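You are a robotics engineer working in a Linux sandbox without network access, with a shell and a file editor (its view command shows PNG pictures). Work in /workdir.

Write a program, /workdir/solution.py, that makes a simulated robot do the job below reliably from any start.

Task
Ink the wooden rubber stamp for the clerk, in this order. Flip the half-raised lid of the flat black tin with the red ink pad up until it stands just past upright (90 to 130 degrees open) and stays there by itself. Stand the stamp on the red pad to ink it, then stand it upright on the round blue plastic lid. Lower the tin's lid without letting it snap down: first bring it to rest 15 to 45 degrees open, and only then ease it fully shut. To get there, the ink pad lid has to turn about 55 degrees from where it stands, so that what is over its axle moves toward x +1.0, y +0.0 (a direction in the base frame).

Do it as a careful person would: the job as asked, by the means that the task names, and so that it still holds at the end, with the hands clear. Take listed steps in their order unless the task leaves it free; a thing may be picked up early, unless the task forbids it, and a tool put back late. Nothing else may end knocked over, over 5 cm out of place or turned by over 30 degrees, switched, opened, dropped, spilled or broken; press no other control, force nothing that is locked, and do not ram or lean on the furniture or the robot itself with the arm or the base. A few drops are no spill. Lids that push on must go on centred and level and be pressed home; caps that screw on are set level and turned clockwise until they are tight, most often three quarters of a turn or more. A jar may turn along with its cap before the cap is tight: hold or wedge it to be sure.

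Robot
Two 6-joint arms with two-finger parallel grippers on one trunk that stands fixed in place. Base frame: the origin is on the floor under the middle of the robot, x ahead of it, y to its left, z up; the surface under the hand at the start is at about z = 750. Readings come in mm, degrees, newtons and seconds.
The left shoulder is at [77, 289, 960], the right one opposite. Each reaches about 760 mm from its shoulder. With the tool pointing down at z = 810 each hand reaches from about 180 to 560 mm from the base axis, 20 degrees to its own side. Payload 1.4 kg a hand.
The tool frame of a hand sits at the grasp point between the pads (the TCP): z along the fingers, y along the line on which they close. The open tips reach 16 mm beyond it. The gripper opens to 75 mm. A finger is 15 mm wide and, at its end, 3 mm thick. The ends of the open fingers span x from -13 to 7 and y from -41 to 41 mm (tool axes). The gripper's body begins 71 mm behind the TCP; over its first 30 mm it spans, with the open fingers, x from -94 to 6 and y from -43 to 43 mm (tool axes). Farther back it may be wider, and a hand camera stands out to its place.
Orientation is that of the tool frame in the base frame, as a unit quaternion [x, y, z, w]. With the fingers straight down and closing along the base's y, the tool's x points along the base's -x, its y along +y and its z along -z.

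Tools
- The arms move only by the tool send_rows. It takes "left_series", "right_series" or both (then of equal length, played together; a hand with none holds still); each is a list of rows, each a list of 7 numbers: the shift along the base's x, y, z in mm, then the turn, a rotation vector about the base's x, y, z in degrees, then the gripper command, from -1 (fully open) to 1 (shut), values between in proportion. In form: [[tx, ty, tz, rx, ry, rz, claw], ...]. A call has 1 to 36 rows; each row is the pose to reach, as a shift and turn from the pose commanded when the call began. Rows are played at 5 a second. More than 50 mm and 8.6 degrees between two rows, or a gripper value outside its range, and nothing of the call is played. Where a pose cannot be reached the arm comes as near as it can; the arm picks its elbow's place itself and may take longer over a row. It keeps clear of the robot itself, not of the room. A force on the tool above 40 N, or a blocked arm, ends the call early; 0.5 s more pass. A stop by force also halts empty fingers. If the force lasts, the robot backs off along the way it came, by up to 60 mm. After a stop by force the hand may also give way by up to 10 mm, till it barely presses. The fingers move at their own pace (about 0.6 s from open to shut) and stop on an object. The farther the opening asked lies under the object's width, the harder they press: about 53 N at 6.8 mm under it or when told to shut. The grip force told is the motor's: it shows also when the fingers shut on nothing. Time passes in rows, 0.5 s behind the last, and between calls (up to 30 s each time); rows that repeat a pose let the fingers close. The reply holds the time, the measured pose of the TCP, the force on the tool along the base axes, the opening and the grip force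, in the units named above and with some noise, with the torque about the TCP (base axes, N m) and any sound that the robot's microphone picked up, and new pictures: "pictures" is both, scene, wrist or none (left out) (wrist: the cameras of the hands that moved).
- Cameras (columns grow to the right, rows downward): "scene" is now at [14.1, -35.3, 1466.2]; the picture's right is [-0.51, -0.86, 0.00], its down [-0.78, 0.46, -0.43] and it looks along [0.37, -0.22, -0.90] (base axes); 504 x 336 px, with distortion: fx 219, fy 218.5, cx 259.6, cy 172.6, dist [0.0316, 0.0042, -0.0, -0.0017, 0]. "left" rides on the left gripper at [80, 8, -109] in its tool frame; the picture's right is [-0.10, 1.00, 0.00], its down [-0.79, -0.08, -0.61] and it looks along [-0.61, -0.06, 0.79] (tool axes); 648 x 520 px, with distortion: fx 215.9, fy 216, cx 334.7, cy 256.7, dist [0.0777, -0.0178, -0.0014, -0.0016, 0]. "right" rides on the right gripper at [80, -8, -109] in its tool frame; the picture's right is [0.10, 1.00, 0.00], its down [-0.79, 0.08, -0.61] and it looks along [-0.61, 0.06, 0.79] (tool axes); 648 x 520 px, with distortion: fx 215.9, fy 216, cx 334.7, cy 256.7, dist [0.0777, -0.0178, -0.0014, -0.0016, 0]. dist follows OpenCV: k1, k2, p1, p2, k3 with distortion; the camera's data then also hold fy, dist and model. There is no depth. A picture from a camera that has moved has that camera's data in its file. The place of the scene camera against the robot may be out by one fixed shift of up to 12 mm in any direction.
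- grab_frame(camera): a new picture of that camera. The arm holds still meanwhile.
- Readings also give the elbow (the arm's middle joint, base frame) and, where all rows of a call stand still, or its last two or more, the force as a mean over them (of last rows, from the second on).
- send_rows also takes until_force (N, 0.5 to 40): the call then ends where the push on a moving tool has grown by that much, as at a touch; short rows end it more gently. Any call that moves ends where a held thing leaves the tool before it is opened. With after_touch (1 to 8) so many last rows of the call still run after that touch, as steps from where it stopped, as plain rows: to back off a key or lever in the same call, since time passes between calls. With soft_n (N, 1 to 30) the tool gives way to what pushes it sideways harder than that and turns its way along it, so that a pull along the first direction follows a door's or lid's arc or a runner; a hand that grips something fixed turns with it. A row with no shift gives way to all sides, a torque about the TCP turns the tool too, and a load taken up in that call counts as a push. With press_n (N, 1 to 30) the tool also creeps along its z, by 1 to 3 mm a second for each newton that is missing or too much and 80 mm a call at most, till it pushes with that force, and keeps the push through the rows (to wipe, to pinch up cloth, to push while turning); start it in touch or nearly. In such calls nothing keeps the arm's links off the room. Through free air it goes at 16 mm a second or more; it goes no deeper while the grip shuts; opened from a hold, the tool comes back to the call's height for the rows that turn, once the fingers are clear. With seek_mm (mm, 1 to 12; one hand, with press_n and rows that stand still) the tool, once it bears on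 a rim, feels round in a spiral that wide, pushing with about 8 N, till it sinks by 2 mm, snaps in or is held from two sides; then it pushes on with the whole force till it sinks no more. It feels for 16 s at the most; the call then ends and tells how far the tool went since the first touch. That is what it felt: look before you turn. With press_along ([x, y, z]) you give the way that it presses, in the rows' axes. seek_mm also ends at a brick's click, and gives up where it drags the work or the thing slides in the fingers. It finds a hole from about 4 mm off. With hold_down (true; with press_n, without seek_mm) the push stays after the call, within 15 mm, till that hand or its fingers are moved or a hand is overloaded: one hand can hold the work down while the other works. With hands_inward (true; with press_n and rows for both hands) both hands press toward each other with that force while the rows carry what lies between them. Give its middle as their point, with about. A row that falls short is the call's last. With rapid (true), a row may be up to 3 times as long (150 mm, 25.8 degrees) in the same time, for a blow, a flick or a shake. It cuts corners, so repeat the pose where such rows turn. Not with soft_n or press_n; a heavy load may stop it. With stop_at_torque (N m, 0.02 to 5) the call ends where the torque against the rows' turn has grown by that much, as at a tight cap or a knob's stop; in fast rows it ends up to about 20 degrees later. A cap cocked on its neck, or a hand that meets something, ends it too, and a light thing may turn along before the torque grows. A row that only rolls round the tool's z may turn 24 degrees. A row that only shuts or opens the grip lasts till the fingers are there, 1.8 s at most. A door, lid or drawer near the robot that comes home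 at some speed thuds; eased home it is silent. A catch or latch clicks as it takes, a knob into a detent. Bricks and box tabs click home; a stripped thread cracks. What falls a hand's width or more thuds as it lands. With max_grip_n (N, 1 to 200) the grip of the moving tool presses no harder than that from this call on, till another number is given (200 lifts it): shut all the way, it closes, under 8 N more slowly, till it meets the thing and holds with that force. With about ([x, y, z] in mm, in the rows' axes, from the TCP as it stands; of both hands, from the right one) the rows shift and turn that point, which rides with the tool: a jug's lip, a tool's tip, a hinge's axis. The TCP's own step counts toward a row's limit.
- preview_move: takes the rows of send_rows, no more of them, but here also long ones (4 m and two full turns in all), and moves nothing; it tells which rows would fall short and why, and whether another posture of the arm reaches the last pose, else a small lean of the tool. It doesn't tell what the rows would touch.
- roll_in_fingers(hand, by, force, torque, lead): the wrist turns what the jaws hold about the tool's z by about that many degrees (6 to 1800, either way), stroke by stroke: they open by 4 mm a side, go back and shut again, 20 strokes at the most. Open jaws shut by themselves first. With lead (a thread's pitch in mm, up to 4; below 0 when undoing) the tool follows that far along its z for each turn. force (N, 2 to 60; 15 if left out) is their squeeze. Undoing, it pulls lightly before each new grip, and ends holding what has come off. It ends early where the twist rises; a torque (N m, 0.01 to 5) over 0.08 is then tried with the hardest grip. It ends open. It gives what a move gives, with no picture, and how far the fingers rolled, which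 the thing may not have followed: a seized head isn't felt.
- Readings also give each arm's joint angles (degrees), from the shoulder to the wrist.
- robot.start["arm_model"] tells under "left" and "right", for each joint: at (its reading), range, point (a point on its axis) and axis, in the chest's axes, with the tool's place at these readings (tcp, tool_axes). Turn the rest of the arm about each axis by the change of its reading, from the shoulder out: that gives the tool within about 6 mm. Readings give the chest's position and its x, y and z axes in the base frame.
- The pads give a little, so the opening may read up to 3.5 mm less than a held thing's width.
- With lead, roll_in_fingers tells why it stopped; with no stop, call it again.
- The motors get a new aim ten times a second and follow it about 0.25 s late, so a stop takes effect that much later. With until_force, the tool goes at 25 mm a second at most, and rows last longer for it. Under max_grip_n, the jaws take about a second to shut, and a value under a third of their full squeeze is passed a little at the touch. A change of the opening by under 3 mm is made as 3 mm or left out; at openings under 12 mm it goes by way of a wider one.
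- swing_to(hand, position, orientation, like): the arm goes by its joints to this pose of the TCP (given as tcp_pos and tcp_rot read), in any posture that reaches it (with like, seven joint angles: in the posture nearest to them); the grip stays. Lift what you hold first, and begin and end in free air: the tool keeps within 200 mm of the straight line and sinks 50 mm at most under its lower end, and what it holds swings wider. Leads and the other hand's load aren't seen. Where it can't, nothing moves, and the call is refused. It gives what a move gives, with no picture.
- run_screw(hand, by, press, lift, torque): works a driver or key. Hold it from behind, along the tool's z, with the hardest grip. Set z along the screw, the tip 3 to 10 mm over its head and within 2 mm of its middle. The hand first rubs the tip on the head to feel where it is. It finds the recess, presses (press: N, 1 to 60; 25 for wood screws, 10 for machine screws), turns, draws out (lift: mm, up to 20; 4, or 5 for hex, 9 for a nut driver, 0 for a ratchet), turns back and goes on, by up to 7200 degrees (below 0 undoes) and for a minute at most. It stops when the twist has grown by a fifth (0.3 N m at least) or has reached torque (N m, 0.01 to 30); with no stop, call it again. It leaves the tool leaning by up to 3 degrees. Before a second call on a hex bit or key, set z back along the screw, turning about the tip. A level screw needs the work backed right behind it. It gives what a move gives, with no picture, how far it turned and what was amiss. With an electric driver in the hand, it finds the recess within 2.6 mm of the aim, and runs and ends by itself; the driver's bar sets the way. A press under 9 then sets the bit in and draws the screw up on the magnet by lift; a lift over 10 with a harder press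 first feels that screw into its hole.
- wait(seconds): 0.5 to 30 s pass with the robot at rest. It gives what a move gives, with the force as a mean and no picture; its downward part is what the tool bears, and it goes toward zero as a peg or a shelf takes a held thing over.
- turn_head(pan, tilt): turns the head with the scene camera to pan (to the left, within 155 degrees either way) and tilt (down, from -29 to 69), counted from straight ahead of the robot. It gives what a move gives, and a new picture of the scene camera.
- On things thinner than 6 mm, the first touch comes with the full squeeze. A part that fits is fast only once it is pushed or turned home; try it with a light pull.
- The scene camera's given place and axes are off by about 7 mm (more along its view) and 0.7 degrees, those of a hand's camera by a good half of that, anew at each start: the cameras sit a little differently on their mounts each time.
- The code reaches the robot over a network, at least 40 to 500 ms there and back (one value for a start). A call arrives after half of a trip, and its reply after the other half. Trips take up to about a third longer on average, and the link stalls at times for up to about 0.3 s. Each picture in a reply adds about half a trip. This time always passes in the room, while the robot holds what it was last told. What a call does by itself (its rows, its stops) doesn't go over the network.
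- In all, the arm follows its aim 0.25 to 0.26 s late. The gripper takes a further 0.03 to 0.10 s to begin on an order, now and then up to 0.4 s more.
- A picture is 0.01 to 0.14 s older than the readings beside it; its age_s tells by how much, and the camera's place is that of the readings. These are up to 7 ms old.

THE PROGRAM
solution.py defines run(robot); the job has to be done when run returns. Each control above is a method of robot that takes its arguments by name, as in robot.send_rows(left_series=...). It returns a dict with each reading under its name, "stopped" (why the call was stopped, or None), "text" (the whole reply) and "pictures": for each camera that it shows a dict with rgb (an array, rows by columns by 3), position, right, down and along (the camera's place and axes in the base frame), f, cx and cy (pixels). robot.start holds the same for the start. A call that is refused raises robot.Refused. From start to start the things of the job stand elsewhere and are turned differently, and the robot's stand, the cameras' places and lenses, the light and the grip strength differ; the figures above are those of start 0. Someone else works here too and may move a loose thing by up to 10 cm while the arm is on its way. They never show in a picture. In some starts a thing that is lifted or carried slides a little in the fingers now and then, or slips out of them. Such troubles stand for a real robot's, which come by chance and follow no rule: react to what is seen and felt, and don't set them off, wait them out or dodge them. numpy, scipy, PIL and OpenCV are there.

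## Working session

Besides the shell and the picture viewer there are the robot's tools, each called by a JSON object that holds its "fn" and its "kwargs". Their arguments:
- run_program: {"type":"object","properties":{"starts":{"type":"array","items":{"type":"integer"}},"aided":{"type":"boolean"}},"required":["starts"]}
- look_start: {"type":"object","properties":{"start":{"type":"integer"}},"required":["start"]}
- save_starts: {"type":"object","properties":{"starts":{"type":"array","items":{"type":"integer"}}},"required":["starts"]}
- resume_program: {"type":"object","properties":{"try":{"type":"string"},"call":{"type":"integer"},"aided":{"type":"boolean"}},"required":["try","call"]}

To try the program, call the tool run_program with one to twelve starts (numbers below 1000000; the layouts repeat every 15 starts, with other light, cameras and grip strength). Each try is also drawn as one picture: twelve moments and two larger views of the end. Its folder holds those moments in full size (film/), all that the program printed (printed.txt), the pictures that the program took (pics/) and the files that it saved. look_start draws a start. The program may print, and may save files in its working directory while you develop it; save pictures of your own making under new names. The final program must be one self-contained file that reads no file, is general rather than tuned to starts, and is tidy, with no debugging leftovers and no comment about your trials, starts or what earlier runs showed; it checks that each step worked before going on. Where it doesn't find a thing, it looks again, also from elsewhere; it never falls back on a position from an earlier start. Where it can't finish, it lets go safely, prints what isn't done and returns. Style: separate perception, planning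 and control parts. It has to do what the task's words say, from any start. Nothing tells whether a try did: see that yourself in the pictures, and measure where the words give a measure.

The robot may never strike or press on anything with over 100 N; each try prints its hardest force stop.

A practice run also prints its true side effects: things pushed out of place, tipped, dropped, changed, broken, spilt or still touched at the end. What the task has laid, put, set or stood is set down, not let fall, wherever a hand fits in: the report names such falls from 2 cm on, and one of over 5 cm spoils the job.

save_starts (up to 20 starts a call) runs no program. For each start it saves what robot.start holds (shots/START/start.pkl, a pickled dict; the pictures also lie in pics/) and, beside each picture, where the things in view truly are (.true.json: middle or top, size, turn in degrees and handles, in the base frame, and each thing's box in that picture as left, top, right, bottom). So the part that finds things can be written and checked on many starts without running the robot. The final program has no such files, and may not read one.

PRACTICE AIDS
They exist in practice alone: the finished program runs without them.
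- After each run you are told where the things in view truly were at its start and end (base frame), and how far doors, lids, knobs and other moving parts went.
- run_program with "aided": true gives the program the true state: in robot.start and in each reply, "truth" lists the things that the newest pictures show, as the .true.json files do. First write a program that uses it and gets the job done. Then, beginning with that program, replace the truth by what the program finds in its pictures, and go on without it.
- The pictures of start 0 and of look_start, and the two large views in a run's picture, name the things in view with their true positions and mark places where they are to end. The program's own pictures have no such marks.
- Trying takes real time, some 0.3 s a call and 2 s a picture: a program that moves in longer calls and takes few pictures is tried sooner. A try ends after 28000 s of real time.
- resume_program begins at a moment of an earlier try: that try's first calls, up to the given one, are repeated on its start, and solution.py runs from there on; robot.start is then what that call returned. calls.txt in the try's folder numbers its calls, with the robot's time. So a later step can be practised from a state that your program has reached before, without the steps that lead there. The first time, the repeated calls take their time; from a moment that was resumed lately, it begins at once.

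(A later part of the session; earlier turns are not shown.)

View /workdir/view/m.png

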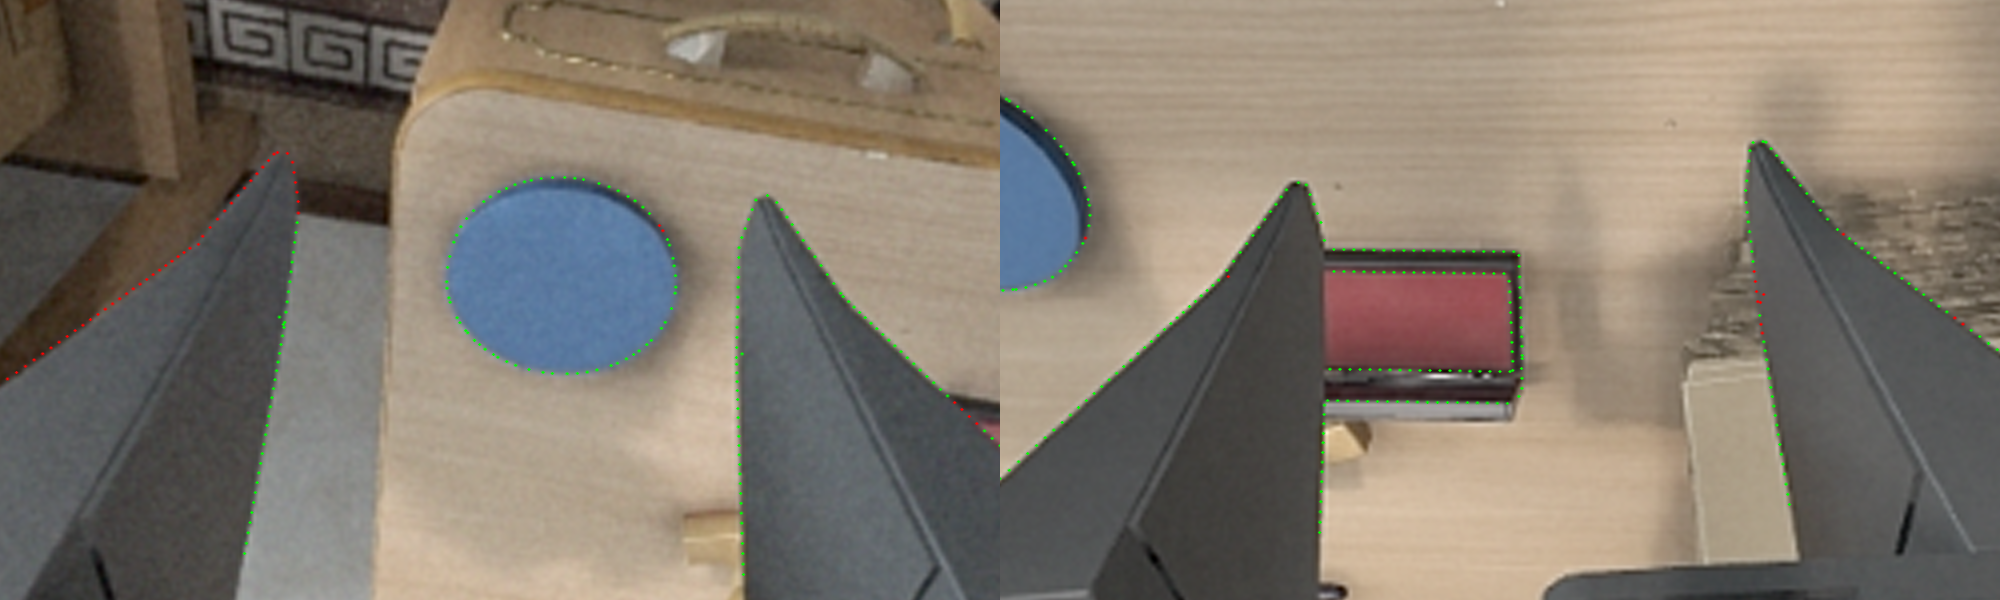

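```bash
cd /workdir && ls -la . src dev runs && cat src/a_head.py
```

```text
.:
total 44
drwxr-xr-x  9 agent agent 4096 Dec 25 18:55 .
drwxr-xr-x 22 root  root  4096 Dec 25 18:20 ..
drwxr-xr-x  2 agent agent 4096 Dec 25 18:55 dev
drwxr-xr-x  2 agent agent 4096 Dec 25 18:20 pics
drwxr-xr-x  9 agent agent 4096 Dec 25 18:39 runs
drwxr-xr-x 17 agent agent 4096 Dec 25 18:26 shots
-rw-r--r--  1 agent agent 5387 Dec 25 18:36 solution.py
drwxr-xr-x  2 agent agent 4096 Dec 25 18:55 src
drwxr-xr-x  3 agent agent 4096 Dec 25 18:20 start0
drwxr-xr-x  2 agent agent 4096 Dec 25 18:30 view

dev:
total 208
drwxr-xr-x 2 agent agent   4096 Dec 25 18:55 .
drwxr-xr-x 9 agent agent   4096 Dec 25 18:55 ..
-rw-r--r-- 1 agent agent   3874 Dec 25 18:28 base0.py
-rw-r--r-- 1 agent agent    952 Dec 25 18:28 e1.py
-rw-r--r-- 1 agent agent    628 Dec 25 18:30 e1v.py
-rw-r--r-- 1 agent agent   1675 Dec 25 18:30 e1w.py
-rw-r--r-- 1 agent agent   1552 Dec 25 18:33 e2.py
-rw-r--r-- 1 agent agent    377 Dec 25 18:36 e2v.py
-rw-r--r-- 1 agent agent   1513 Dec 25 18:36 e3.py
-rw-r--r-- 1 agent agent    986 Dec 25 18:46 err.py
-rw-r--r-- 1 agent agent   1758 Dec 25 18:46 err2.py
-rw-r--r-- 1 agent agent   2040 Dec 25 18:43 fing.pkl
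-rw-r--r-- 1 agent agent   1108 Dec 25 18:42 fing.py
-rw-r--r-- 1 agent agent   1236 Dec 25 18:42 fing2.py
-rw-r--r-- 1 agent agent   3091 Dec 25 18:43 fing3.py
-rw-r--r-- 1 agent agent    897 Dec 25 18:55 lib.py
-rw-r--r-- 1 agent agent    415 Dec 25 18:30 mont.py
-rw-r--r-- 1 agent agent 107033 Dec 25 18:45 poses.pkl
-rw-r--r-- 1 agent agent   5298 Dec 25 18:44 shape.py
-rw-r--r-- 1 agent agent    619 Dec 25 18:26 summ.py
-rw-r--r-- 1 agent agent   1476 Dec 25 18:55 t1.py
-rw-r--r-- 1 agent agent    434 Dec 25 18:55 t2.py
-rw-r--r-- 1 agent agent   6049 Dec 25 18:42 vis0.py
-rw-r--r-- 1 agent agent    596 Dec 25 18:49 yel.py

runs:
total 36
drwxr-xr-x 9 agent agent 4096 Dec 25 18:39 .
drwxr-xr-x 9 agent agent 4096 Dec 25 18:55 ..
drwxr-xr-x 4 agent agent 4096 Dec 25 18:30 002_start0
drwxr-xr-x 4 agent agent 4096 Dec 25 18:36 003_start0
drwxr-xr-x 4 agent agent 4096 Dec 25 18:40 004_start0
drwxr-xr-x 4 agent agent 4096 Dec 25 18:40 004_start11
drwxr-xr-x 4 agent agent 4096 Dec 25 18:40 004_start3
drwxr-xr-x 4 agent agent 4096 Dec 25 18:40 004_start5
drwxr-xr-x 4 agent agent 4096 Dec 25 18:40 004_start6

src:
total 44
drwxr-xr-x 2 agent agent  4096 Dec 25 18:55 .
drwxr-xr-x 9 agent agent  4096 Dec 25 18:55 ..
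-rw-r--r-- 1 agent agent 11457 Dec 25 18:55 a_head.py
-rw-r--r-- 1 agent agent 22581 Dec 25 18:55 b_perception.py
"""Ink a rubber stamp: open the tin, stand the stamp on the pad, then on the blue lid, shut the tin.

Units are mm and degrees, poses are 4 x 4 matrices. The parts:
  geometry    poses, the arms' kinematics, the shapes of the things and of the hand
  perception  fits the shapes' outlines to the hand cameras' pictures; one Gaussian estimate
              holds the things' poses and the errors of the arms' readings
  planning    picks hands, grasps, pushes and paths that are in reach and clear
  control     moves an arm to where its hand truly has to be
  job         the steps of the task, each checked before the next
"""
import copy
from collections import namedtuple

import cv2
import numpy as np
from scipy.spatial import ConvexHull
from scipy.spatial.transform import Rotation

HANDS = ('left', 'right')


class Trouble(Exception):
    """A step could not be done the way it was tried."""


# ======================================================================================
# Geometry
# ======================================================================================

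X_AXIS, Y_AXIS, UP = np.eye(3)
inv = np.linalg.inv


def length(v):
    return np.linalg.norm(v, axis=-1)


def unit(v):
    return v / (length(v)[..., None] + 1e-12)


def dot(a, b):
    return (a * b).sum(-1)


def wrap(angle, period=360.0):
    return (angle + period / 2) % period - period / 2


def turn(vector):
    """Rotation matrices of rotation vectors."""
    v = np.radians(np.asarray(vector, float))
    if v.ndim == 1:
        return cv2.Rodrigues(v)[0]
    return Rotation.from_rotvec(v.reshape(-1, 3)).as_matrix().reshape(v.shape + (3,))


def turn_about(axis, angle):
    return turn(axis * np.asarray(angle, float)[..., None])


def turn_vector(matrix):
    return np.degrees(Rotation.from_matrix(matrix).as_rotvec())


def angle_about(axis, a, b):
    """The turn about the axis that takes a's side to b's."""
    return np.degrees(np.arctan2(dot(axis, np.cross(a, b)), dot(a, b) - dot(a, axis) * dot(b, axis)))


def heading(v):
    return np.degrees(np.arctan2(v[..., 1], v[..., 0]))


def apply(matrix, v):
    return (matrix @ v[..., None])[..., 0]


def pose(place=(0, 0, 0), axes=np.eye(3)):
    place = np.asarray(place, float)
    out = np.zeros(np.broadcast_shapes(place.shape[:-1], axes.shape[:-2]) + (4, 4))
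    out[..., :3, :3], out[..., :3, 3], out[..., 3, 3] = axes, place, 1
    return out


def place_of(frame):
    return frame[..., :3, 3]


def axes_of(frame):
    return frame[..., :3, :3]


def put(frame, points):
    """Points given in a frame, in the frame's parent."""
    return np.asarray(points, float) @ np.swapaxes(axes_of(frame), -1, -2) + frame[..., None, :3, 3]


def shifted(frame, by):
    return pose(place_of(frame) + by, axes_of(frame))


def nudged(frame, by):
    """The frame shifted by the first three numbers and turned on the spot by the last three."""
    return pose(place_of(frame) + by[..., :3], turn(by[..., 3:]) @ axes_of(frame))


def difference(to, start):
    """The nudge that takes one frame to the other."""
    spin = turn_vector(axes_of(to) @ np.swapaxes(axes_of(start), -1, -2))
    return np.concatenate([place_of(to) - place_of(start), spin], -1)


def line(start, end, steps=8):
    return nudged(start, np.linspace(0, 1, steps + 1)[:, None] * difference(end, start))


def grid(*values):
    return [v.ravel() for v in np.meshgrid(*[np.asarray(v, float) for v in values], indexing='ij')]


def tool_axes(bearing, lean):
    """Fingers down and closing level, then leant forward and swung round to a bearing."""
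    return turn_about(UP, bearing) @ turn_about(-Y_AXIS, lean) @ np.diag([-1.0, 1.0, -1.0])


class Kinematics:
    """An arm with an upright first axis, three parallel axes and two that cross in the wrist."""

    def __init__(self, start, hand):
        model = start['arm_model'][hand]
        joints = [i for i, axis in enumerate(model['axis']) if any(axis)]
        chest = pose(start['chest position'], np.array(start['chest axes']).T)
        self.home = np.array(model['at'])[joints]
        self.limits = np.array(model['range'])[joints]
        self.points = put(chest, np.array(model['point'])[joints])
        self.axes = unit(np.array(model['axis'])[joints] @ axes_of(chest).T)
        self.tool = chest @ pose(model['tcp'], turn(turn_vector(np.array(model['tool_axes']).T)))
        self.wrist = self.points[5] + self.axes[5] * dot(self.points[4] - self.points[5], self.axes[5])
        self.home_jacobian = self._jacobian(self.home)

    def forward(self, angles):
        """The tool's pose, and a point and the direction of each joint's axis."""
        moved, points, axes = pose(np.zeros(angles.shape[:-1] + (3,))), [], []
        for i, (point, axis) in enumerate(zip(self.points, self.axes)):
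            points.append(apply(axes_of(moved), point) + place_of(moved))
            axes.append(apply(axes_of(moved), axis))
            spin = turn_about(axis, angles[..., i] - self.home[i])
            moved = moved @ pose(point - apply(spin, point), spin)
        return moved @ self.tool, np.stack(points, -2), np.stack(axes, -2)

    def inverse(self, tool):
        """Joint angles, elbow up. Out of reach, the elbow comes out straight."""
        base, shoulder, elbow, cuff = self.points[:4]
        upright, across, _, _, tilt, roll = self.axes
        spin = axes_of(tool) @ axes_of(self.tool).T
        wrist = place_of(tool) + apply(spin, self.wrist - place_of(self.tool))
        first = angle_about(upright, self.wrist - base, wrist - base)
        back = turn_about(upright, -first)
        wrist, spin = apply(back, wrist - base) + base, back @ spin
        pointing = apply(spin, roll)
        pitch = angle_about(across, np.cross(across, roll), np.cross(across, pointing))
        span = wrist + apply(turn_about(across, pitch), cuff - self.wrist) - shoulder
        upper, fore = elbow - shoulder, cuff - elbow
        cosine = (dot(span, span) - dot(upper, upper) - dot(fore, fore)) / (2 * length(upper) * length(fore))
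        bend = angle_about(across, upper, fore)
        third = np.sign(bend) * np.degrees(np.arccos(np.clip(cosine, -1, 1))) - bend
        second = angle_about(across, upper + apply(turn_about(across, third), fore), span)
        spin = turn_about(across, -pitch) @ spin
        fifth = angle_about(tilt, roll, apply(spin, roll))
        sixth = angle_about(roll, tilt, apply(turn_about(tilt, -fifth) @ spin, tilt))
        return wrap(self.home + np.stack([first, second, third, pitch - second - third, fifth, sixth], -1))

    def room(self, angles):
        """Degrees left to the nearest joint limit; a nearly straight elbow counts as a limit."""
        left = np.minimum(angles - self.limits[:, 0], self.limits[:, 1] - angles)
        return np.minimum(left.min(-1), (angles[..., 2] - 14) / 2)

    def _jacobian(self, angles):
        tool, points, axes = self.forward(angles)
        shifts = np.radians(np.cross(axes, place_of(tool)[..., None, :] - points))
        return np.swapaxes(np.concatenate([shifts, axes], -1), -1, -2)

    def error_basis(self, tool):
        """How the tool is nudged by offsets of the six joints and by a misplaced base."""
        joints = self._jacobian(self.inverse(tool))
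        joints[..., :3, :] -= self.home_jacobian[:3]
        base = np.zeros(joints.shape) + np.eye(6)
        lever = place_of(tool) - place_of(self.tool)
        base[..., :3, 3:] = np.radians(np.cross(lever[..., None, :], np.eye(3)))
        return np.concatenate([joints, base], -1)


class Solid:
    """A convex part of a thing, of one material."""

    def __init__(self, corners, material):
        self.corners, self.material = np.asarray(corners, float), material
        self.middle = self.corners.mean(0)
        self.radius = length(self.corners - self.middle).max()
        hull = ConvexHull(self.corners)
        self.planes = hull.equations
        self.edges = np.array([(*np.delete(hull.simplices[face], k), face, other)
                               for face in range(len(self.planes))
                               for k, other in enumerate(hull.neighbors[face])
                               if face < other and dot(self.planes[face, :3], self.planes[other, :3]) < 0.99999])

    def rim(self, eye):
        """Both ends of each edge on the outline seen from the eye."""
        facing = self.planes[:, :3] @ eye + self.planes[:, 3] > 0
        edges = self.edges[facing[self.edges[:, 2]] != facing[self.edges[:, 3]]]
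        return self.corners[edges[:, 0]], self.corners[edges[:, 1]]

    def depth(self, eye, rays):
        """How far each unit ray from the eye goes before it meets the solid."""
        out = np.full(len(rays), np.inf)
        towards = self.middle - eye
        near = dot(towards, towards) - (rays @ towards) ** 2 < self.radius ** 2
        if near.any():
            slope = rays[near] @ self.planes[:, :3].T + 1e-12
            far = -(self.planes[:, :3] @ eye + self.planes[:, 3]) / slope
            enter, leave = np.where(slope < 0, far, 0).max(1), np.where(slope > 0, far, np.inf).min(1)
            out[near] = np.where(enter < leave, enter, np.inf)
        return out


def block(material, xs, ys, zs):
    return Solid(np.stack(grid(xs, ys, zs), -1), material)


def lathe(material, profile, sides=20):
    ring = apply(turn_about(UP, np.arange(sides) * 360 / sides), X_AXIS)
    return Solid(np.vstack([radius * ring + height * UP for radius, height in profile]), material)


# The tin's frame lies under its middle, x towards the hinge. The lid's frame is on the hinge.
HINGE = np.array([37.0, 0.0, 12.0])
LID_LENGTH, LID_INSIDE, LID_OUTSIDE = 72.7, 0.4, 8.6
PAD_HEIGHT, BLUE_HEIGHT, BLUE_RADIUS = 14.5, 10.6, 55.8
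# The stamp's frame is in the middle of its knob, x along the block, z up the handle.
KNOB_HEIGHT, KNOB_RADIUS = 63.0, 15.0
FULL_OPENING = 75.0
# Cuts through a finger from its tip on: x, z and thickness at the front, then at the back.
FINGER_CUTS = [((7.0, 14.3, 2.4), (-4.2, 16.0, 2.0)), ((8.5, -13.2, 5.9), (-17.4, 1.0, 4.0)),
               ((8.9, -50.4, 20.9), (-43.1, -40.3, 18.0)), ((9.0, -68.0, 27.0), (-66.0, -68.0, 27.0))]


def finger_cut(index, side):
    return [(x, side * y, z) for x, z, thick in FINGER_CUTS[index] for y in (0, thick)]


def finger(side):
    return [Solid(finger_cut(i, side) + finger_cut(i + 1, side), material)
            for i, material in enumerate(('finger', 'finger', 'hand'))]


SHAPES = {
    'tin': [block('tin', (-35.4, 35.4), (-54.2, 54.2), (0, 12)), block('pad', (-31, 31), (-50, 50), (12, 14.8))],
    'lid': [block('tin', (-LID_LENGTH, -0.8), (-54.7, 54.7), (LID_INSIDE, LID_OUTSIDE))],
    'blue': [lathe('blue', [(BLUE_RADIUS, 0), (BLUE_RADIUS, BLUE_HEIGHT)], 48)],
    'stamp': [block('rubber', (-30, 30), (-11.5, 11.5), (-63, -61)),
              block('wood', (-31.5, 31.5), (-12.6, 12.6), (-61, -43.6)),
              block('label', (-28, 28), (-13.0, -12.5), (-58.5, -46.5)),
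              lathe('wood', [(8, -43.6), (6, -30)]), lathe('wood', [(6, -30), (7.5, -16)]),
              lathe('wood', [(7.5, -16), (14, -4), (15.2, 3), (11, 11.5), (1, 14.5)])],
    'finger+': finger(1),
    'finger-': finger(-1),
    'palm': [block('hand', (-94, 10), (-68, 68), (-100, -60))],
}
BODIES = {'fingers': ('finger+', 'finger-'), 'tin': ('tin', 'lid'), 'blue': ('blue',), 'stamp': ('stamp',)}


def lid_pose(tin, angle):
    return tin @ pose(HINGE, turn_about(Y_AXIS, angle))
```

```bash
cd /workdir && cat src/b_perception.py
```

```text
# ======================================================================================
# Perception
# ======================================================================================

# Which colour cue drops across the outline of a material, by what lies beside it.
EDGE_CUES = {('tin', None): 'dark', ('finger', None): 'dark', ('rubber', None): 'dark',
             ('pad', None): 'red', ('pad', 'tin'): 'red', ('blue', None): 'blue',
             ('wood', None): 'yellow', ('wood', 'tin'): 'yellow', ('wood', 'pad'): 'yellow',
             ('wood', 'blue'): 'yellow', ('label', 'wood'): 'pale'}

Outline = namedtuple('Outline', 'body points pixels normals cues')
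Fit = namedtuple('Fit', 'belief share count surprise')


def sample(image, pixels):
    pixels = pixels.astype(np.float32)
    return cv2.remap(image, pixels[..., 0], pixels[..., 1], cv2.INTER_LINEAR, borderMode=cv2.BORDER_REPLICATE)


class Picture:
    """A hand camera's picture with its lens and its colour cues."""

    def __init__(self, data, hand, opening):
        self.hand, self.opening = hand, opening
        axes = np.array([data['right'], data['down'], data['along']]).T
        self.read_camera = pose(data['position'], turn(turn_vector(axes)))
        self.focal = np.array([data['f'], data.get('fy', data['f'])])
        self.centre = np.array([data['cx'], data['cy']])
        self.distortion = np.array(data.get('dist', np.zeros(5)), float)
        rgb = np.asarray(data['rgb'], np.float32)
        self.size = np.array(rgb.shape[1::-1])
        self.colour = cv2.GaussianBlur(rgb, (0, 0), 0.7)
        red, green, blue = cv2.split(np.log(cv2.GaussianBlur(rgb, (0, 0), 1.0) + 10))
        yellow = 3.0 * (green - blue) - 1.5 * (red - green)
        self.cues = {'dark': -0.23 * (red + green + blue), 'red': 1.2 * (red - green),
                     'blue': 0.7 * (blue - red), 'yellow': yellow, 'pale': blue - red}
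        self.soft_cues = {name: cv2.GaussianBlur(cue, (0, 0), 1.3) for name, cue in self.cues.items()}

    def project(self, points):
        x, y = (points[:, :2] / np.maximum(points[:, 2:], 1e-3)).T
        k1, k2, p1, p2, k3 = self.distortion
        r2 = np.minimum(x * x + y * y, 4.0)
        gain = 1 + r2 * (k1 + r2 * (k2 + r2 * k3))
        return np.stack([x * gain + 2 * p1 * x * y + p2 * (r2 + 2 * x * x),
                         y * gain + 2 * p2 * x * y + p1 * (r2 + 2 * y * y)], -1) * self.focal + self.centre

    def rays(self, pixels):
        flat = ((pixels - self.centre) / self.focal).reshape(-1, 1, 2)
        flat = cv2.undistortPoints(flat, np.eye(3), self.distortion).reshape(-1, 2)
        return unit(np.c_[flat, np.ones(len(flat))])

    def blobs(self, name):
        """Compact patches that stand out in a cue, as (contrast, pixels), clearest first."""
        cue, found = self.soft_cues[name], []
        for level in np.arange(np.percentile(cue, 40), cue.max(), 0.08):
            count, labels, boxes, _ = cv2.connectedComponentsWithStats((cue > level).astype(np.uint8))
            for label in range(1, count):
                left, top, width, height, area = boxes[label]
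                if area < 60 or area > cue.size / 4 or area < 0.2 * width * height:
                    continue
                window = np.s_[max(top - 7, 0):top + height + 7, max(left - 7, 0):left + width + 7]
                patch = (labels[window] == label).astype(np.uint8)
                ring = cv2.dilate(patch, np.ones((13, 13))) > cv2.dilate(patch, np.ones((5, 5)))
                contrast = np.median(cue[window][patch > 0]) - np.percentile(cue[window][ring], 75)
                if contrast > 0.12:
                    corner = (window[1].start, window[0].start)
                    found.append((contrast, np.argwhere(patch)[:, ::-1] + np.array(corner, float)))
        return sorted(found, key=lambda blob: -blob[0])

    def trace(self, frames, bodies, gap=2.5):
        """Points along the visible outlines of some bodies; frames has all bodies in camera axes."""
        eyes = {body: place_of(inv(frame)) for body, frame in frames.items()}
        parts = [(body, solid) for body in frames for solid in SHAPES[body]]
        owner, own, points, outward = [], [], [], []
        for index, (body, solid) in enumerate(parts):
            if body not in bodies:
                continue
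            starts, ends = solid.rim(eyes[body])
            a, b = put(frames[body], starts), put(frames[body], ends)
            counts = np.minimum(length(self.project(a) - self.project(b)), 400) / gap
            counts = np.where((a[:, 2] > 15) & (b[:, 2] > 15), counts, 0)
            passed = np.r_[0, np.cumsum(counts)]
            marks = np.arange(0.5, passed[-1])
            edge = np.searchsorted(passed, marks) - 1
            local = starts[edge] + ((marks - passed[edge]) / counts[edge])[:, None] * (ends - starts)[edge]
            seen = put(frames[body], local)
            side = unit(np.cross((b - a)[edge], seen))
            side *= np.sign(dot(seen - put(frames[body], [solid.middle]), side))[:, None]
            owner.append(np.full(len(local), index))
            own.append(local)
            points.append(seen)
            outward.append(side)
        owner, own, points, outward = map(np.concatenate, (owner, own, points, outward))
        along = np.cross(outward, unit(points))
        outward *= length(points)[:, None] / self.focal[0]
        rays = unit(np.concatenate([points + pixels * outward for pixels in (-0.4, 2.2, -2.5)]))
        depths = np.array([solid.depth(eyes[body], rays @ axes_of(frames[body])) for body, solid in parts])
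        on, beside, within = np.where(np.isfinite(depths.min(0)), depths.argmin(0), -1).reshape(3, -1)
        material = [solid.material for _, solid in parts] + [None]
        cues = np.array(['' if material[i] == 'label' and material[o] != 'label'
                         else EDGE_CUES.get((material[o], material[b]), '')
                         for o, b, i in zip(owner, beside, within)], dtype='U8')
        pixels = self.project(points)
        normals = unit(self.project(points + along) - pixels)[:, ::-1] * (1, -1)
        normals *= np.sign(dot(self.project(points + outward) - pixels, normals))[:, None]
        keep = (on == owner) & (cues != '') & ((pixels > 6) & (pixels < self.size - 7)).all(1)
        body = np.array([bodies.index(parts[i][0]) for i in owner[keep]], int)
        return Outline(body, own[keep], pixels[keep], normals[keep], cues[keep])

    def best_shift(self, outline, reach):
        """The shift of the whole outline that suits the cues best, and how well it does."""
        steps = np.arange(-(reach // 2), reach // 2 + 1) * 2.0
        shifts = np.stack(grid(steps, steps), -1)
        score = np.zeros(len(shifts))
        for name in set(outline.cues):
            chosen = outline.cues == name
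            at, out = outline.pixels[chosen, None] + shifts, 2.5 * outline.normals[chosen, None]
            drop = sample(self.soft_cues[name], at - out) - sample(self.soft_cues[name], at + out)
            score += (np.clip(drop, -0.15, 0.35) - 0.1).sum(0)
        return shifts[score.argmax()], score.max()

    def edges(self, outline, shift, reach):
        """Per outline point: how far out along its normal the edge lies, and whether it is clear."""
        steps = np.arange(-reach - 3, reach + 3.1, 0.5)
        across = outline.normals[:, None, ::-1] * (1, -1)
        probes = outline.pixels[:, None] + shift + steps[:, None] * outline.normals[:, None]
        profile = np.zeros(probes.shape[:2])
        for name in set(outline.cues):
            chosen = outline.cues == name
            profile[chosen] = np.mean([sample(self.cues[name], (probes + k * across)[chosen]) for k in (-1, 0, 1)], 0)
        drop, steps, rows = profile[:, :-6] - profile[:, 6:], steps[3:-3], np.arange(len(probes))
        merit = np.minimum(drop, 0.25 + 0.3 * drop) * (1 - 0.4 * (steps / (reach + 1.5)) ** 2)
        rough = merit[:, 3:-3].argmax(1) + 3
        # The cue tells which edge is meant; the full colour, which is sharper, tells where it lies.
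        colour = np.mean([sample(self.colour, probes + k * across) for k in (-1, 0, 1)], 0)
        change = colour[rows, rough] - colour[rows, rough + 6]
        slope = dot(colour[:, :-2] - colour[:, 2:], change[:, None])[:, 2:-2]
        peak = np.where(np.abs(np.arange(len(steps)) - rough[:, None]) <= 2, slope, -np.inf).argmax(1)
        before, top, after = (slope[rows, peak + k] for k in (-1, 0, 1))
        fine = np.clip(0.5 * (before - after) / np.minimum(before - 2 * top + after, -1e-6), -1, 1)
        return steps[peak] + 0.5 * fine + outline.normals @ shift, drop[rows, rough] > 0.12


class Belief:
    """The estimate of the things' poses and of the errors of the arms and their cameras."""

    PLAY = np.array([1.0, 1.0, 1.0, 0.25, 0.25, 0.25])
    STANDING = np.array([1.0, 1.0, 0.4, 0.2, 0.2, 1.0])

    def __init__(self, table):
        spreads = {'table': [10], 'tin': [1] * 4, 'blue': [1] * 2, 'stamp': [1] * 6}
        for hand in HANDS:
            spreads[hand, 'arm'] = [2.2] * 6 + [6] * 3 + [0.7] * 3
            spreads[hand, 'play'] = self.PLAY
            spreads[hand, 'mount'] = [3, 3, 6, 0.3, 0.3, 0.3]
        ends = np.cumsum([len(spread) for spread in spreads.values()])
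        self.slots = {name: np.arange(end - len(spreads[name]), end) for name, end in zip(spreads, ends)}
        self.values = np.zeros(ends[-1])
        self.values[self.slots['table']] = table
        self.covariance = np.diag(np.concatenate(list(spreads.values())) ** 2.0)
        self.known = set()
        self.stamp_guess, self.holder = pose(), None

    def __getitem__(self, name):
        return self.values[self.slots[name]]

    def copy(self):
        other = copy.copy(self)
        other.values, other.covariance, other.known = self.values.copy(), self.covariance.copy(), set(self.known)
        return other

    def spread(self, name):
        return np.sqrt(np.diag(self.covariance)[self.slots[name]])

    def fade(self, name, keep, fresh):
        """Scales a part of the estimate and adds fresh doubt to it."""
        slot = self.slots[name]
        self.values[slot] *= keep
        self.covariance[slot] *= keep
        self.covariance[:, slot] *= keep
        self.covariance[slot, slot] += np.square(fresh)

    def reset(self, name, values, spread):
        self.fade(name, 0.0, spread)
        self.values[self.slots[name]] = values
        self.known.add(name)

    def set_stamp(self, frame, spread, holder=None):
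        """The frame is in the holding tool's axes, or else in the base frame."""
        self.stamp_guess, self.holder = frame if holder else shifted(frame, -self.table * UP), holder
        self.reset('stamp', 0.0, spread)

    def expect_lid(self, angle):
        """After a push: the lid should stand near this angle, and the tin may have slid."""
        self.values[self.slots['tin'][3]] = angle
        self.fade('tin', 1.0, [3, 2, 2, 9])

    @property
    def table(self):
        return self['table'][0]

    @property
    def lid_angle(self):
        return self['tin'][3]

    @property
    def tin(self):
        x, y, yaw, _ = self['tin']
        return pose((x, y, self.table), turn(yaw * UP))

    @property
    def blue(self):
        return pose((*self['blue'], self.table))

    @property
    def stamp(self):
        """In the holding tool's axes while it is held."""
        frame = nudged(self.stamp_guess, self['stamp'])
        return frame if self.holder else shifted(frame, self.table * UP)

    def error(self, hand, basis):
        return basis @ self[hand, 'arm'] + self[hand, 'play']


class Eyes:
    """Keeps the belief up to date with pictures of the hand cameras."""

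    MATCH, FEWEST, MOST_SURPRISE = 0.62, 25, 30.0

    def __init__(self, start, kinematics, read_tools, table):
        self.kinematics = kinematics
        self.belief = Belief(table)
        self.mounts = {hand: inv(read_tools[hand]) @ Picture(start['pictures'][hand], hand, 0).read_camera
                       for hand in HANDS}
        self.posture = {hand: kinematics[hand].home for hand in HANDS}

    def true_tool(self, hand, read):
        return nudged(read, self.belief.error(hand, self.kinematics[hand].error_basis(read)))

    def read_tool(self, hand, true):
        """What the arm has to read for its tool to be truly at this pose."""
        read = true
        for _ in range(2):
            read = nudged(true, -self.belief.error(hand, self.kinematics[hand].error_basis(read)))
        return read

    def see(self, picture, wanted=()):
        """Takes in a picture and tells which things it confirms. Wanted things are searched for
        all over it when they aren't where they were believed to be."""
        hand = picture.hand
        self.picture, self.read = picture, picture.read_camera @ inv(self.mounts[hand])
        self.basis = self.kinematics[hand].error_basis(self.read)
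        posture = self.kinematics[hand].inverse(self.read)
        keep = 0.97 * np.exp(-length(posture - self.posture[hand]) / 40)
        self.posture[hand] = posture
        self.belief.fade((hand, 'play'), keep, Belief.PLAY * np.sqrt(1 - keep ** 2))
        if self.belief.spread((hand, 'mount'))[2] > 0.8:
            self._take(self._fit(self.belief, 'fingers', 12))
        seen = set()
        for thing in ('tin', 'blue', 'stamp'):
            if thing in self.belief.known and self._take(self._track(thing)):
                seen.add(thing)
        for thing in ('tin', 'blue', 'stamp'):
            if thing in wanted and thing not in seen and self._take(self._search(thing)):
                seen.add(thing)
        return seen

    def _good(self, fit):
        return fit and fit.share >= self.MATCH and fit.count >= self.FEWEST and fit.surprise <= self.MOST_SURPRISE

    def _take(self, fit):
        if self._good(fit):
            self.belief = fit.belief
        return self._good(fit)

    def _camera(self, belief):
        """The camera's pose in the tool's frame, and the tool's in the base frame."""
        hand = self.picture.hand
        return self.mounts[hand] @ nudged(pose(), belief[hand, 'mount']), nudged(self.read, belief.error(hand, self.basis))

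    def _frames(self, belief):
        """The poses of all known bodies in camera axes."""
        mount, tool = self._camera(belief)
        from_tool, half = inv(mount), self.picture.opening / 2 * Y_AXIS
        from_base = from_tool @ inv(tool)
        frames = {'palm': from_tool, 'finger+': from_tool @ pose(half), 'finger-': from_tool @ pose(-half)}
        if 'tin' in belief.known:
            frames['tin'] = from_base @ belief.tin
            frames['lid'] = lid_pose(frames['tin'], belief.lid_angle)
        if 'blue' in belief.known:
            frames['blue'] = from_base @ belief.blue
        if 'stamp' in belief.known and belief.holder in (None, self.picture.hand):
            frames['stamp'] = (from_tool if belief.holder else from_base) @ belief.stamp
        return frames

    def _outline(self, belief, thing):
        frames = self._frames(belief)
        if BODIES[thing][0] not in frames:
            return None
        outline = self.picture.trace(frames, BODIES[thing])
        return outline if len(outline.pixels) >= 12 else None

    def _slopes(self, belief, thing, outline):
        """How far each outline point moves along its normal with each number of the estimate."""
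        hand = self.picture.hand
        names = [(hand, 'mount')]
        if thing != 'fingers':
            names += [thing, 'table', (hand, 'arm'), (hand, 'play')]
        trial, slopes = belief.copy(), np.zeros((len(outline.pixels), len(belief.values)))
        for index in np.concatenate([belief.slots[name] for name in names]):
            trial.values[index] += 0.01
            frames = self._frames(trial)
            frames = np.array([frames[body] for body in BODIES[thing]])[outline.body]
            pixels = self.picture.project(apply(axes_of(frames), outline.points) + place_of(frames))
            slopes[:, index] = dot(pixels - outline.pixels, outline.normals) / 0.01
            trial.values[index] = belief.values[index]
        return slopes

    def _fit(self, prior, thing, reach, start=None):
        """Moves the estimate until the thing's outline lies on the picture's edges."""
        belief = (start or prior).copy()
        outline = self._outline(belief, thing)
        if outline is None:
            return None
        shift, _ = self.picture.best_shift(outline, reach)
        stiffness = inv(prior.covariance)
        for band in (6, 5, 4, 3, 2, 2):
            offsets, clear = self.picture.edges(outline, shift, band)
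            slopes, step = self._slopes(belief, thing, outline), np.zeros(len(belief.values))
            misses, scale = offsets - outline.normals @ shift, band / 3
            for _ in range(3):
                weights = clear / (1 + (misses / scale) ** 2) / (2.2 * scale) ** 2
                total = stiffness + slopes.T @ (weights[:, None] * slopes)
                step = np.linalg.solve(total, slopes.T @ (weights * offsets) + stiffness @ (prior.values - belief.values))
                misses = offsets - slopes @ step
            belief.values += step
            outline, shift = self._outline(belief, thing), np.zeros(2)
            if outline is None:
                return None
        covariance = inv(total)
        belief.covariance = (covariance + covariance.T) / 2
        offsets, clear = self.picture.edges(outline, shift, 3)
        matched, change = clear & (np.abs(offsets) < 1.6), belief.values - prior.values
        return Fit(belief, matched.mean(), matched.sum(), change @ stiffness @ change)

    def _ranked(self, beliefs, thing, reach):
        """The beliefs that show the thing, those first whose outline suits the picture best."""
        outlines = [(belief, self._outline(belief, thing)) for belief in beliefs]
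        scored = [(self.picture.best_shift(outline, reach)[1], belief) for belief, outline in outlines if outline]
        return [belief for _, belief in sorted(scored, key=lambda pair: -pair[0])]

    def _track(self, thing):
        """Looks for a thing about where it is believed to be."""
        prior = self.belief.copy()
        prior.fade(thing, 1.0, 0.1)
        outline = self._outline(prior, thing)
        if outline is None:
            return None
        slopes = self._slopes(prior, thing, outline)
        doubt = np.sqrt(np.percentile(dot(slopes @ prior.covariance, slopes), 75))
        reach = int(np.clip(3 * doubt + 4, 6, 44))
        starts = [prior]
        if thing == 'tin' and prior.spread('tin')[3] > 3:
            starts = [self._varied(prior, 'tin', (0, 0, 0, angle - prior.lid_angle))
                      for angle in np.unique(np.clip(prior.lid_angle + np.arange(-24, 25, 4), 0, 180))]
        elif thing == 'stamp':
            starts.append(self._reversed_stamp(prior))
        best = self._ranked(starts, thing, reach)[0]
        return self._fit(best if thing == 'stamp' else prior, thing, reach, best)

    @staticmethod
    def _varied(belief, name, by):
        other = belief.copy()
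        other.values[other.slots[name]] += by
        return other

    @staticmethod
    def _reversed_stamp(belief):
        """The same belief with the stamp's label on its other side."""
        other = belief.copy()
        other.stamp_guess = belief.stamp_guess @ pose(axes=turn(180 * UP))
        return other

    def _search(self, thing):
        """Looks for a thing all over the picture."""
        guesses = {'tin': self._tin_guesses, 'blue': self._blue_guesses, 'stamp': self._stamp_guesses}[thing]()
        fits = [self._fit(guess, thing, 16) for guess in self._ranked(guesses, thing, 16)[:4]]
        fits = [fit for fit in fits if self._good(fit) and fit.share > 0.7 and fit.count > 45]
        return max(fits, key=lambda fit: fit.count * (fit.share - 0.55), default=None)

    def _patches(self, cue, height, smallest, largest, most):
        """Blobs of a cue as points on a level over the table, if their area there is plausible."""
        mount, tool = self._camera(self.belief)
        camera, patches = tool @ mount, []
        for _, pixels in self.picture.blobs(cue):
            rays = self.picture.rays(pixels) @ axes_of(camera).T
            if rays[:, 2].max() > -0.1:
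                continue
            far = (self.belief.table + height - place_of(camera)[2]) / rays[:, 2]
            points = (place_of(camera) + far[:, None] * rays)[:, :2]
            area = np.sum(far ** 2 * (rays @ axes_of(camera)[:, 2]) ** 3) / self.picture.focal.prod()
            middle = points.mean(0)
            if (smallest < area < largest and middle[0] > 150 and length(middle) < 850
                    and all(length(middle - other.mean(0)) > 18 for other in patches)):
                patches.append(points)
        return patches[:most]

    def _tin_guesses(self):
        known, guesses = 'tin' in self.belief.known, []
        places = [(*self.belief['tin'][:2] + (dx, dy), self.belief['tin'][2])
                  for dx, dy in zip(*grid(*[range(-90, 91, 30)] * 2))] if known and self.belief.lid_angle < 40 else []
        for points in self._patches('red', PAD_HEIGHT, 300, 8000, 3):
            middle, (a, b), angle = cv2.minAreaRect(points.astype(np.float32))
            places += [(*middle, wrap(angle + (90 if a > b else 0), 180)), (*middle, 0.0)]
        for place in places:
            for angle in [self.belief.lid_angle] if known else [40, 55, 70]:
                guesses.append(self.belief.copy())
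                guesses[-1].reset('tin', (*place, angle), (40, 40, 15, 12))
        return guesses

    def _blue_guesses(self):
        guesses = []
        for points in self._patches('blue', BLUE_HEIGHT, 800, 13000, 3):
            middle, radius = cv2.minEnclosingCircle(points.astype(np.float32))
            for place in (middle, points.mean(0)):
                guesses.append(self.belief.copy())
                guesses[-1].reset('blue', place, 40)
        return guesses

    def _stamp_guesses(self):
        if self.belief.holder:
            return []
        guesses = []
        for points in self._patches('yellow', 35, 350, 3500, 5):
            middle = points.mean(0)
            for yaw in range(0, 360, 30):
                frame = pose((*middle, self.belief.table + KNOB_HEIGHT), turn(yaw * UP))
                guesses.append(self.belief.copy())
                guesses[-1].set_stamp(frame, (40, 40, 1.0, 0.3, 0.3, 25))
        return guesses
```

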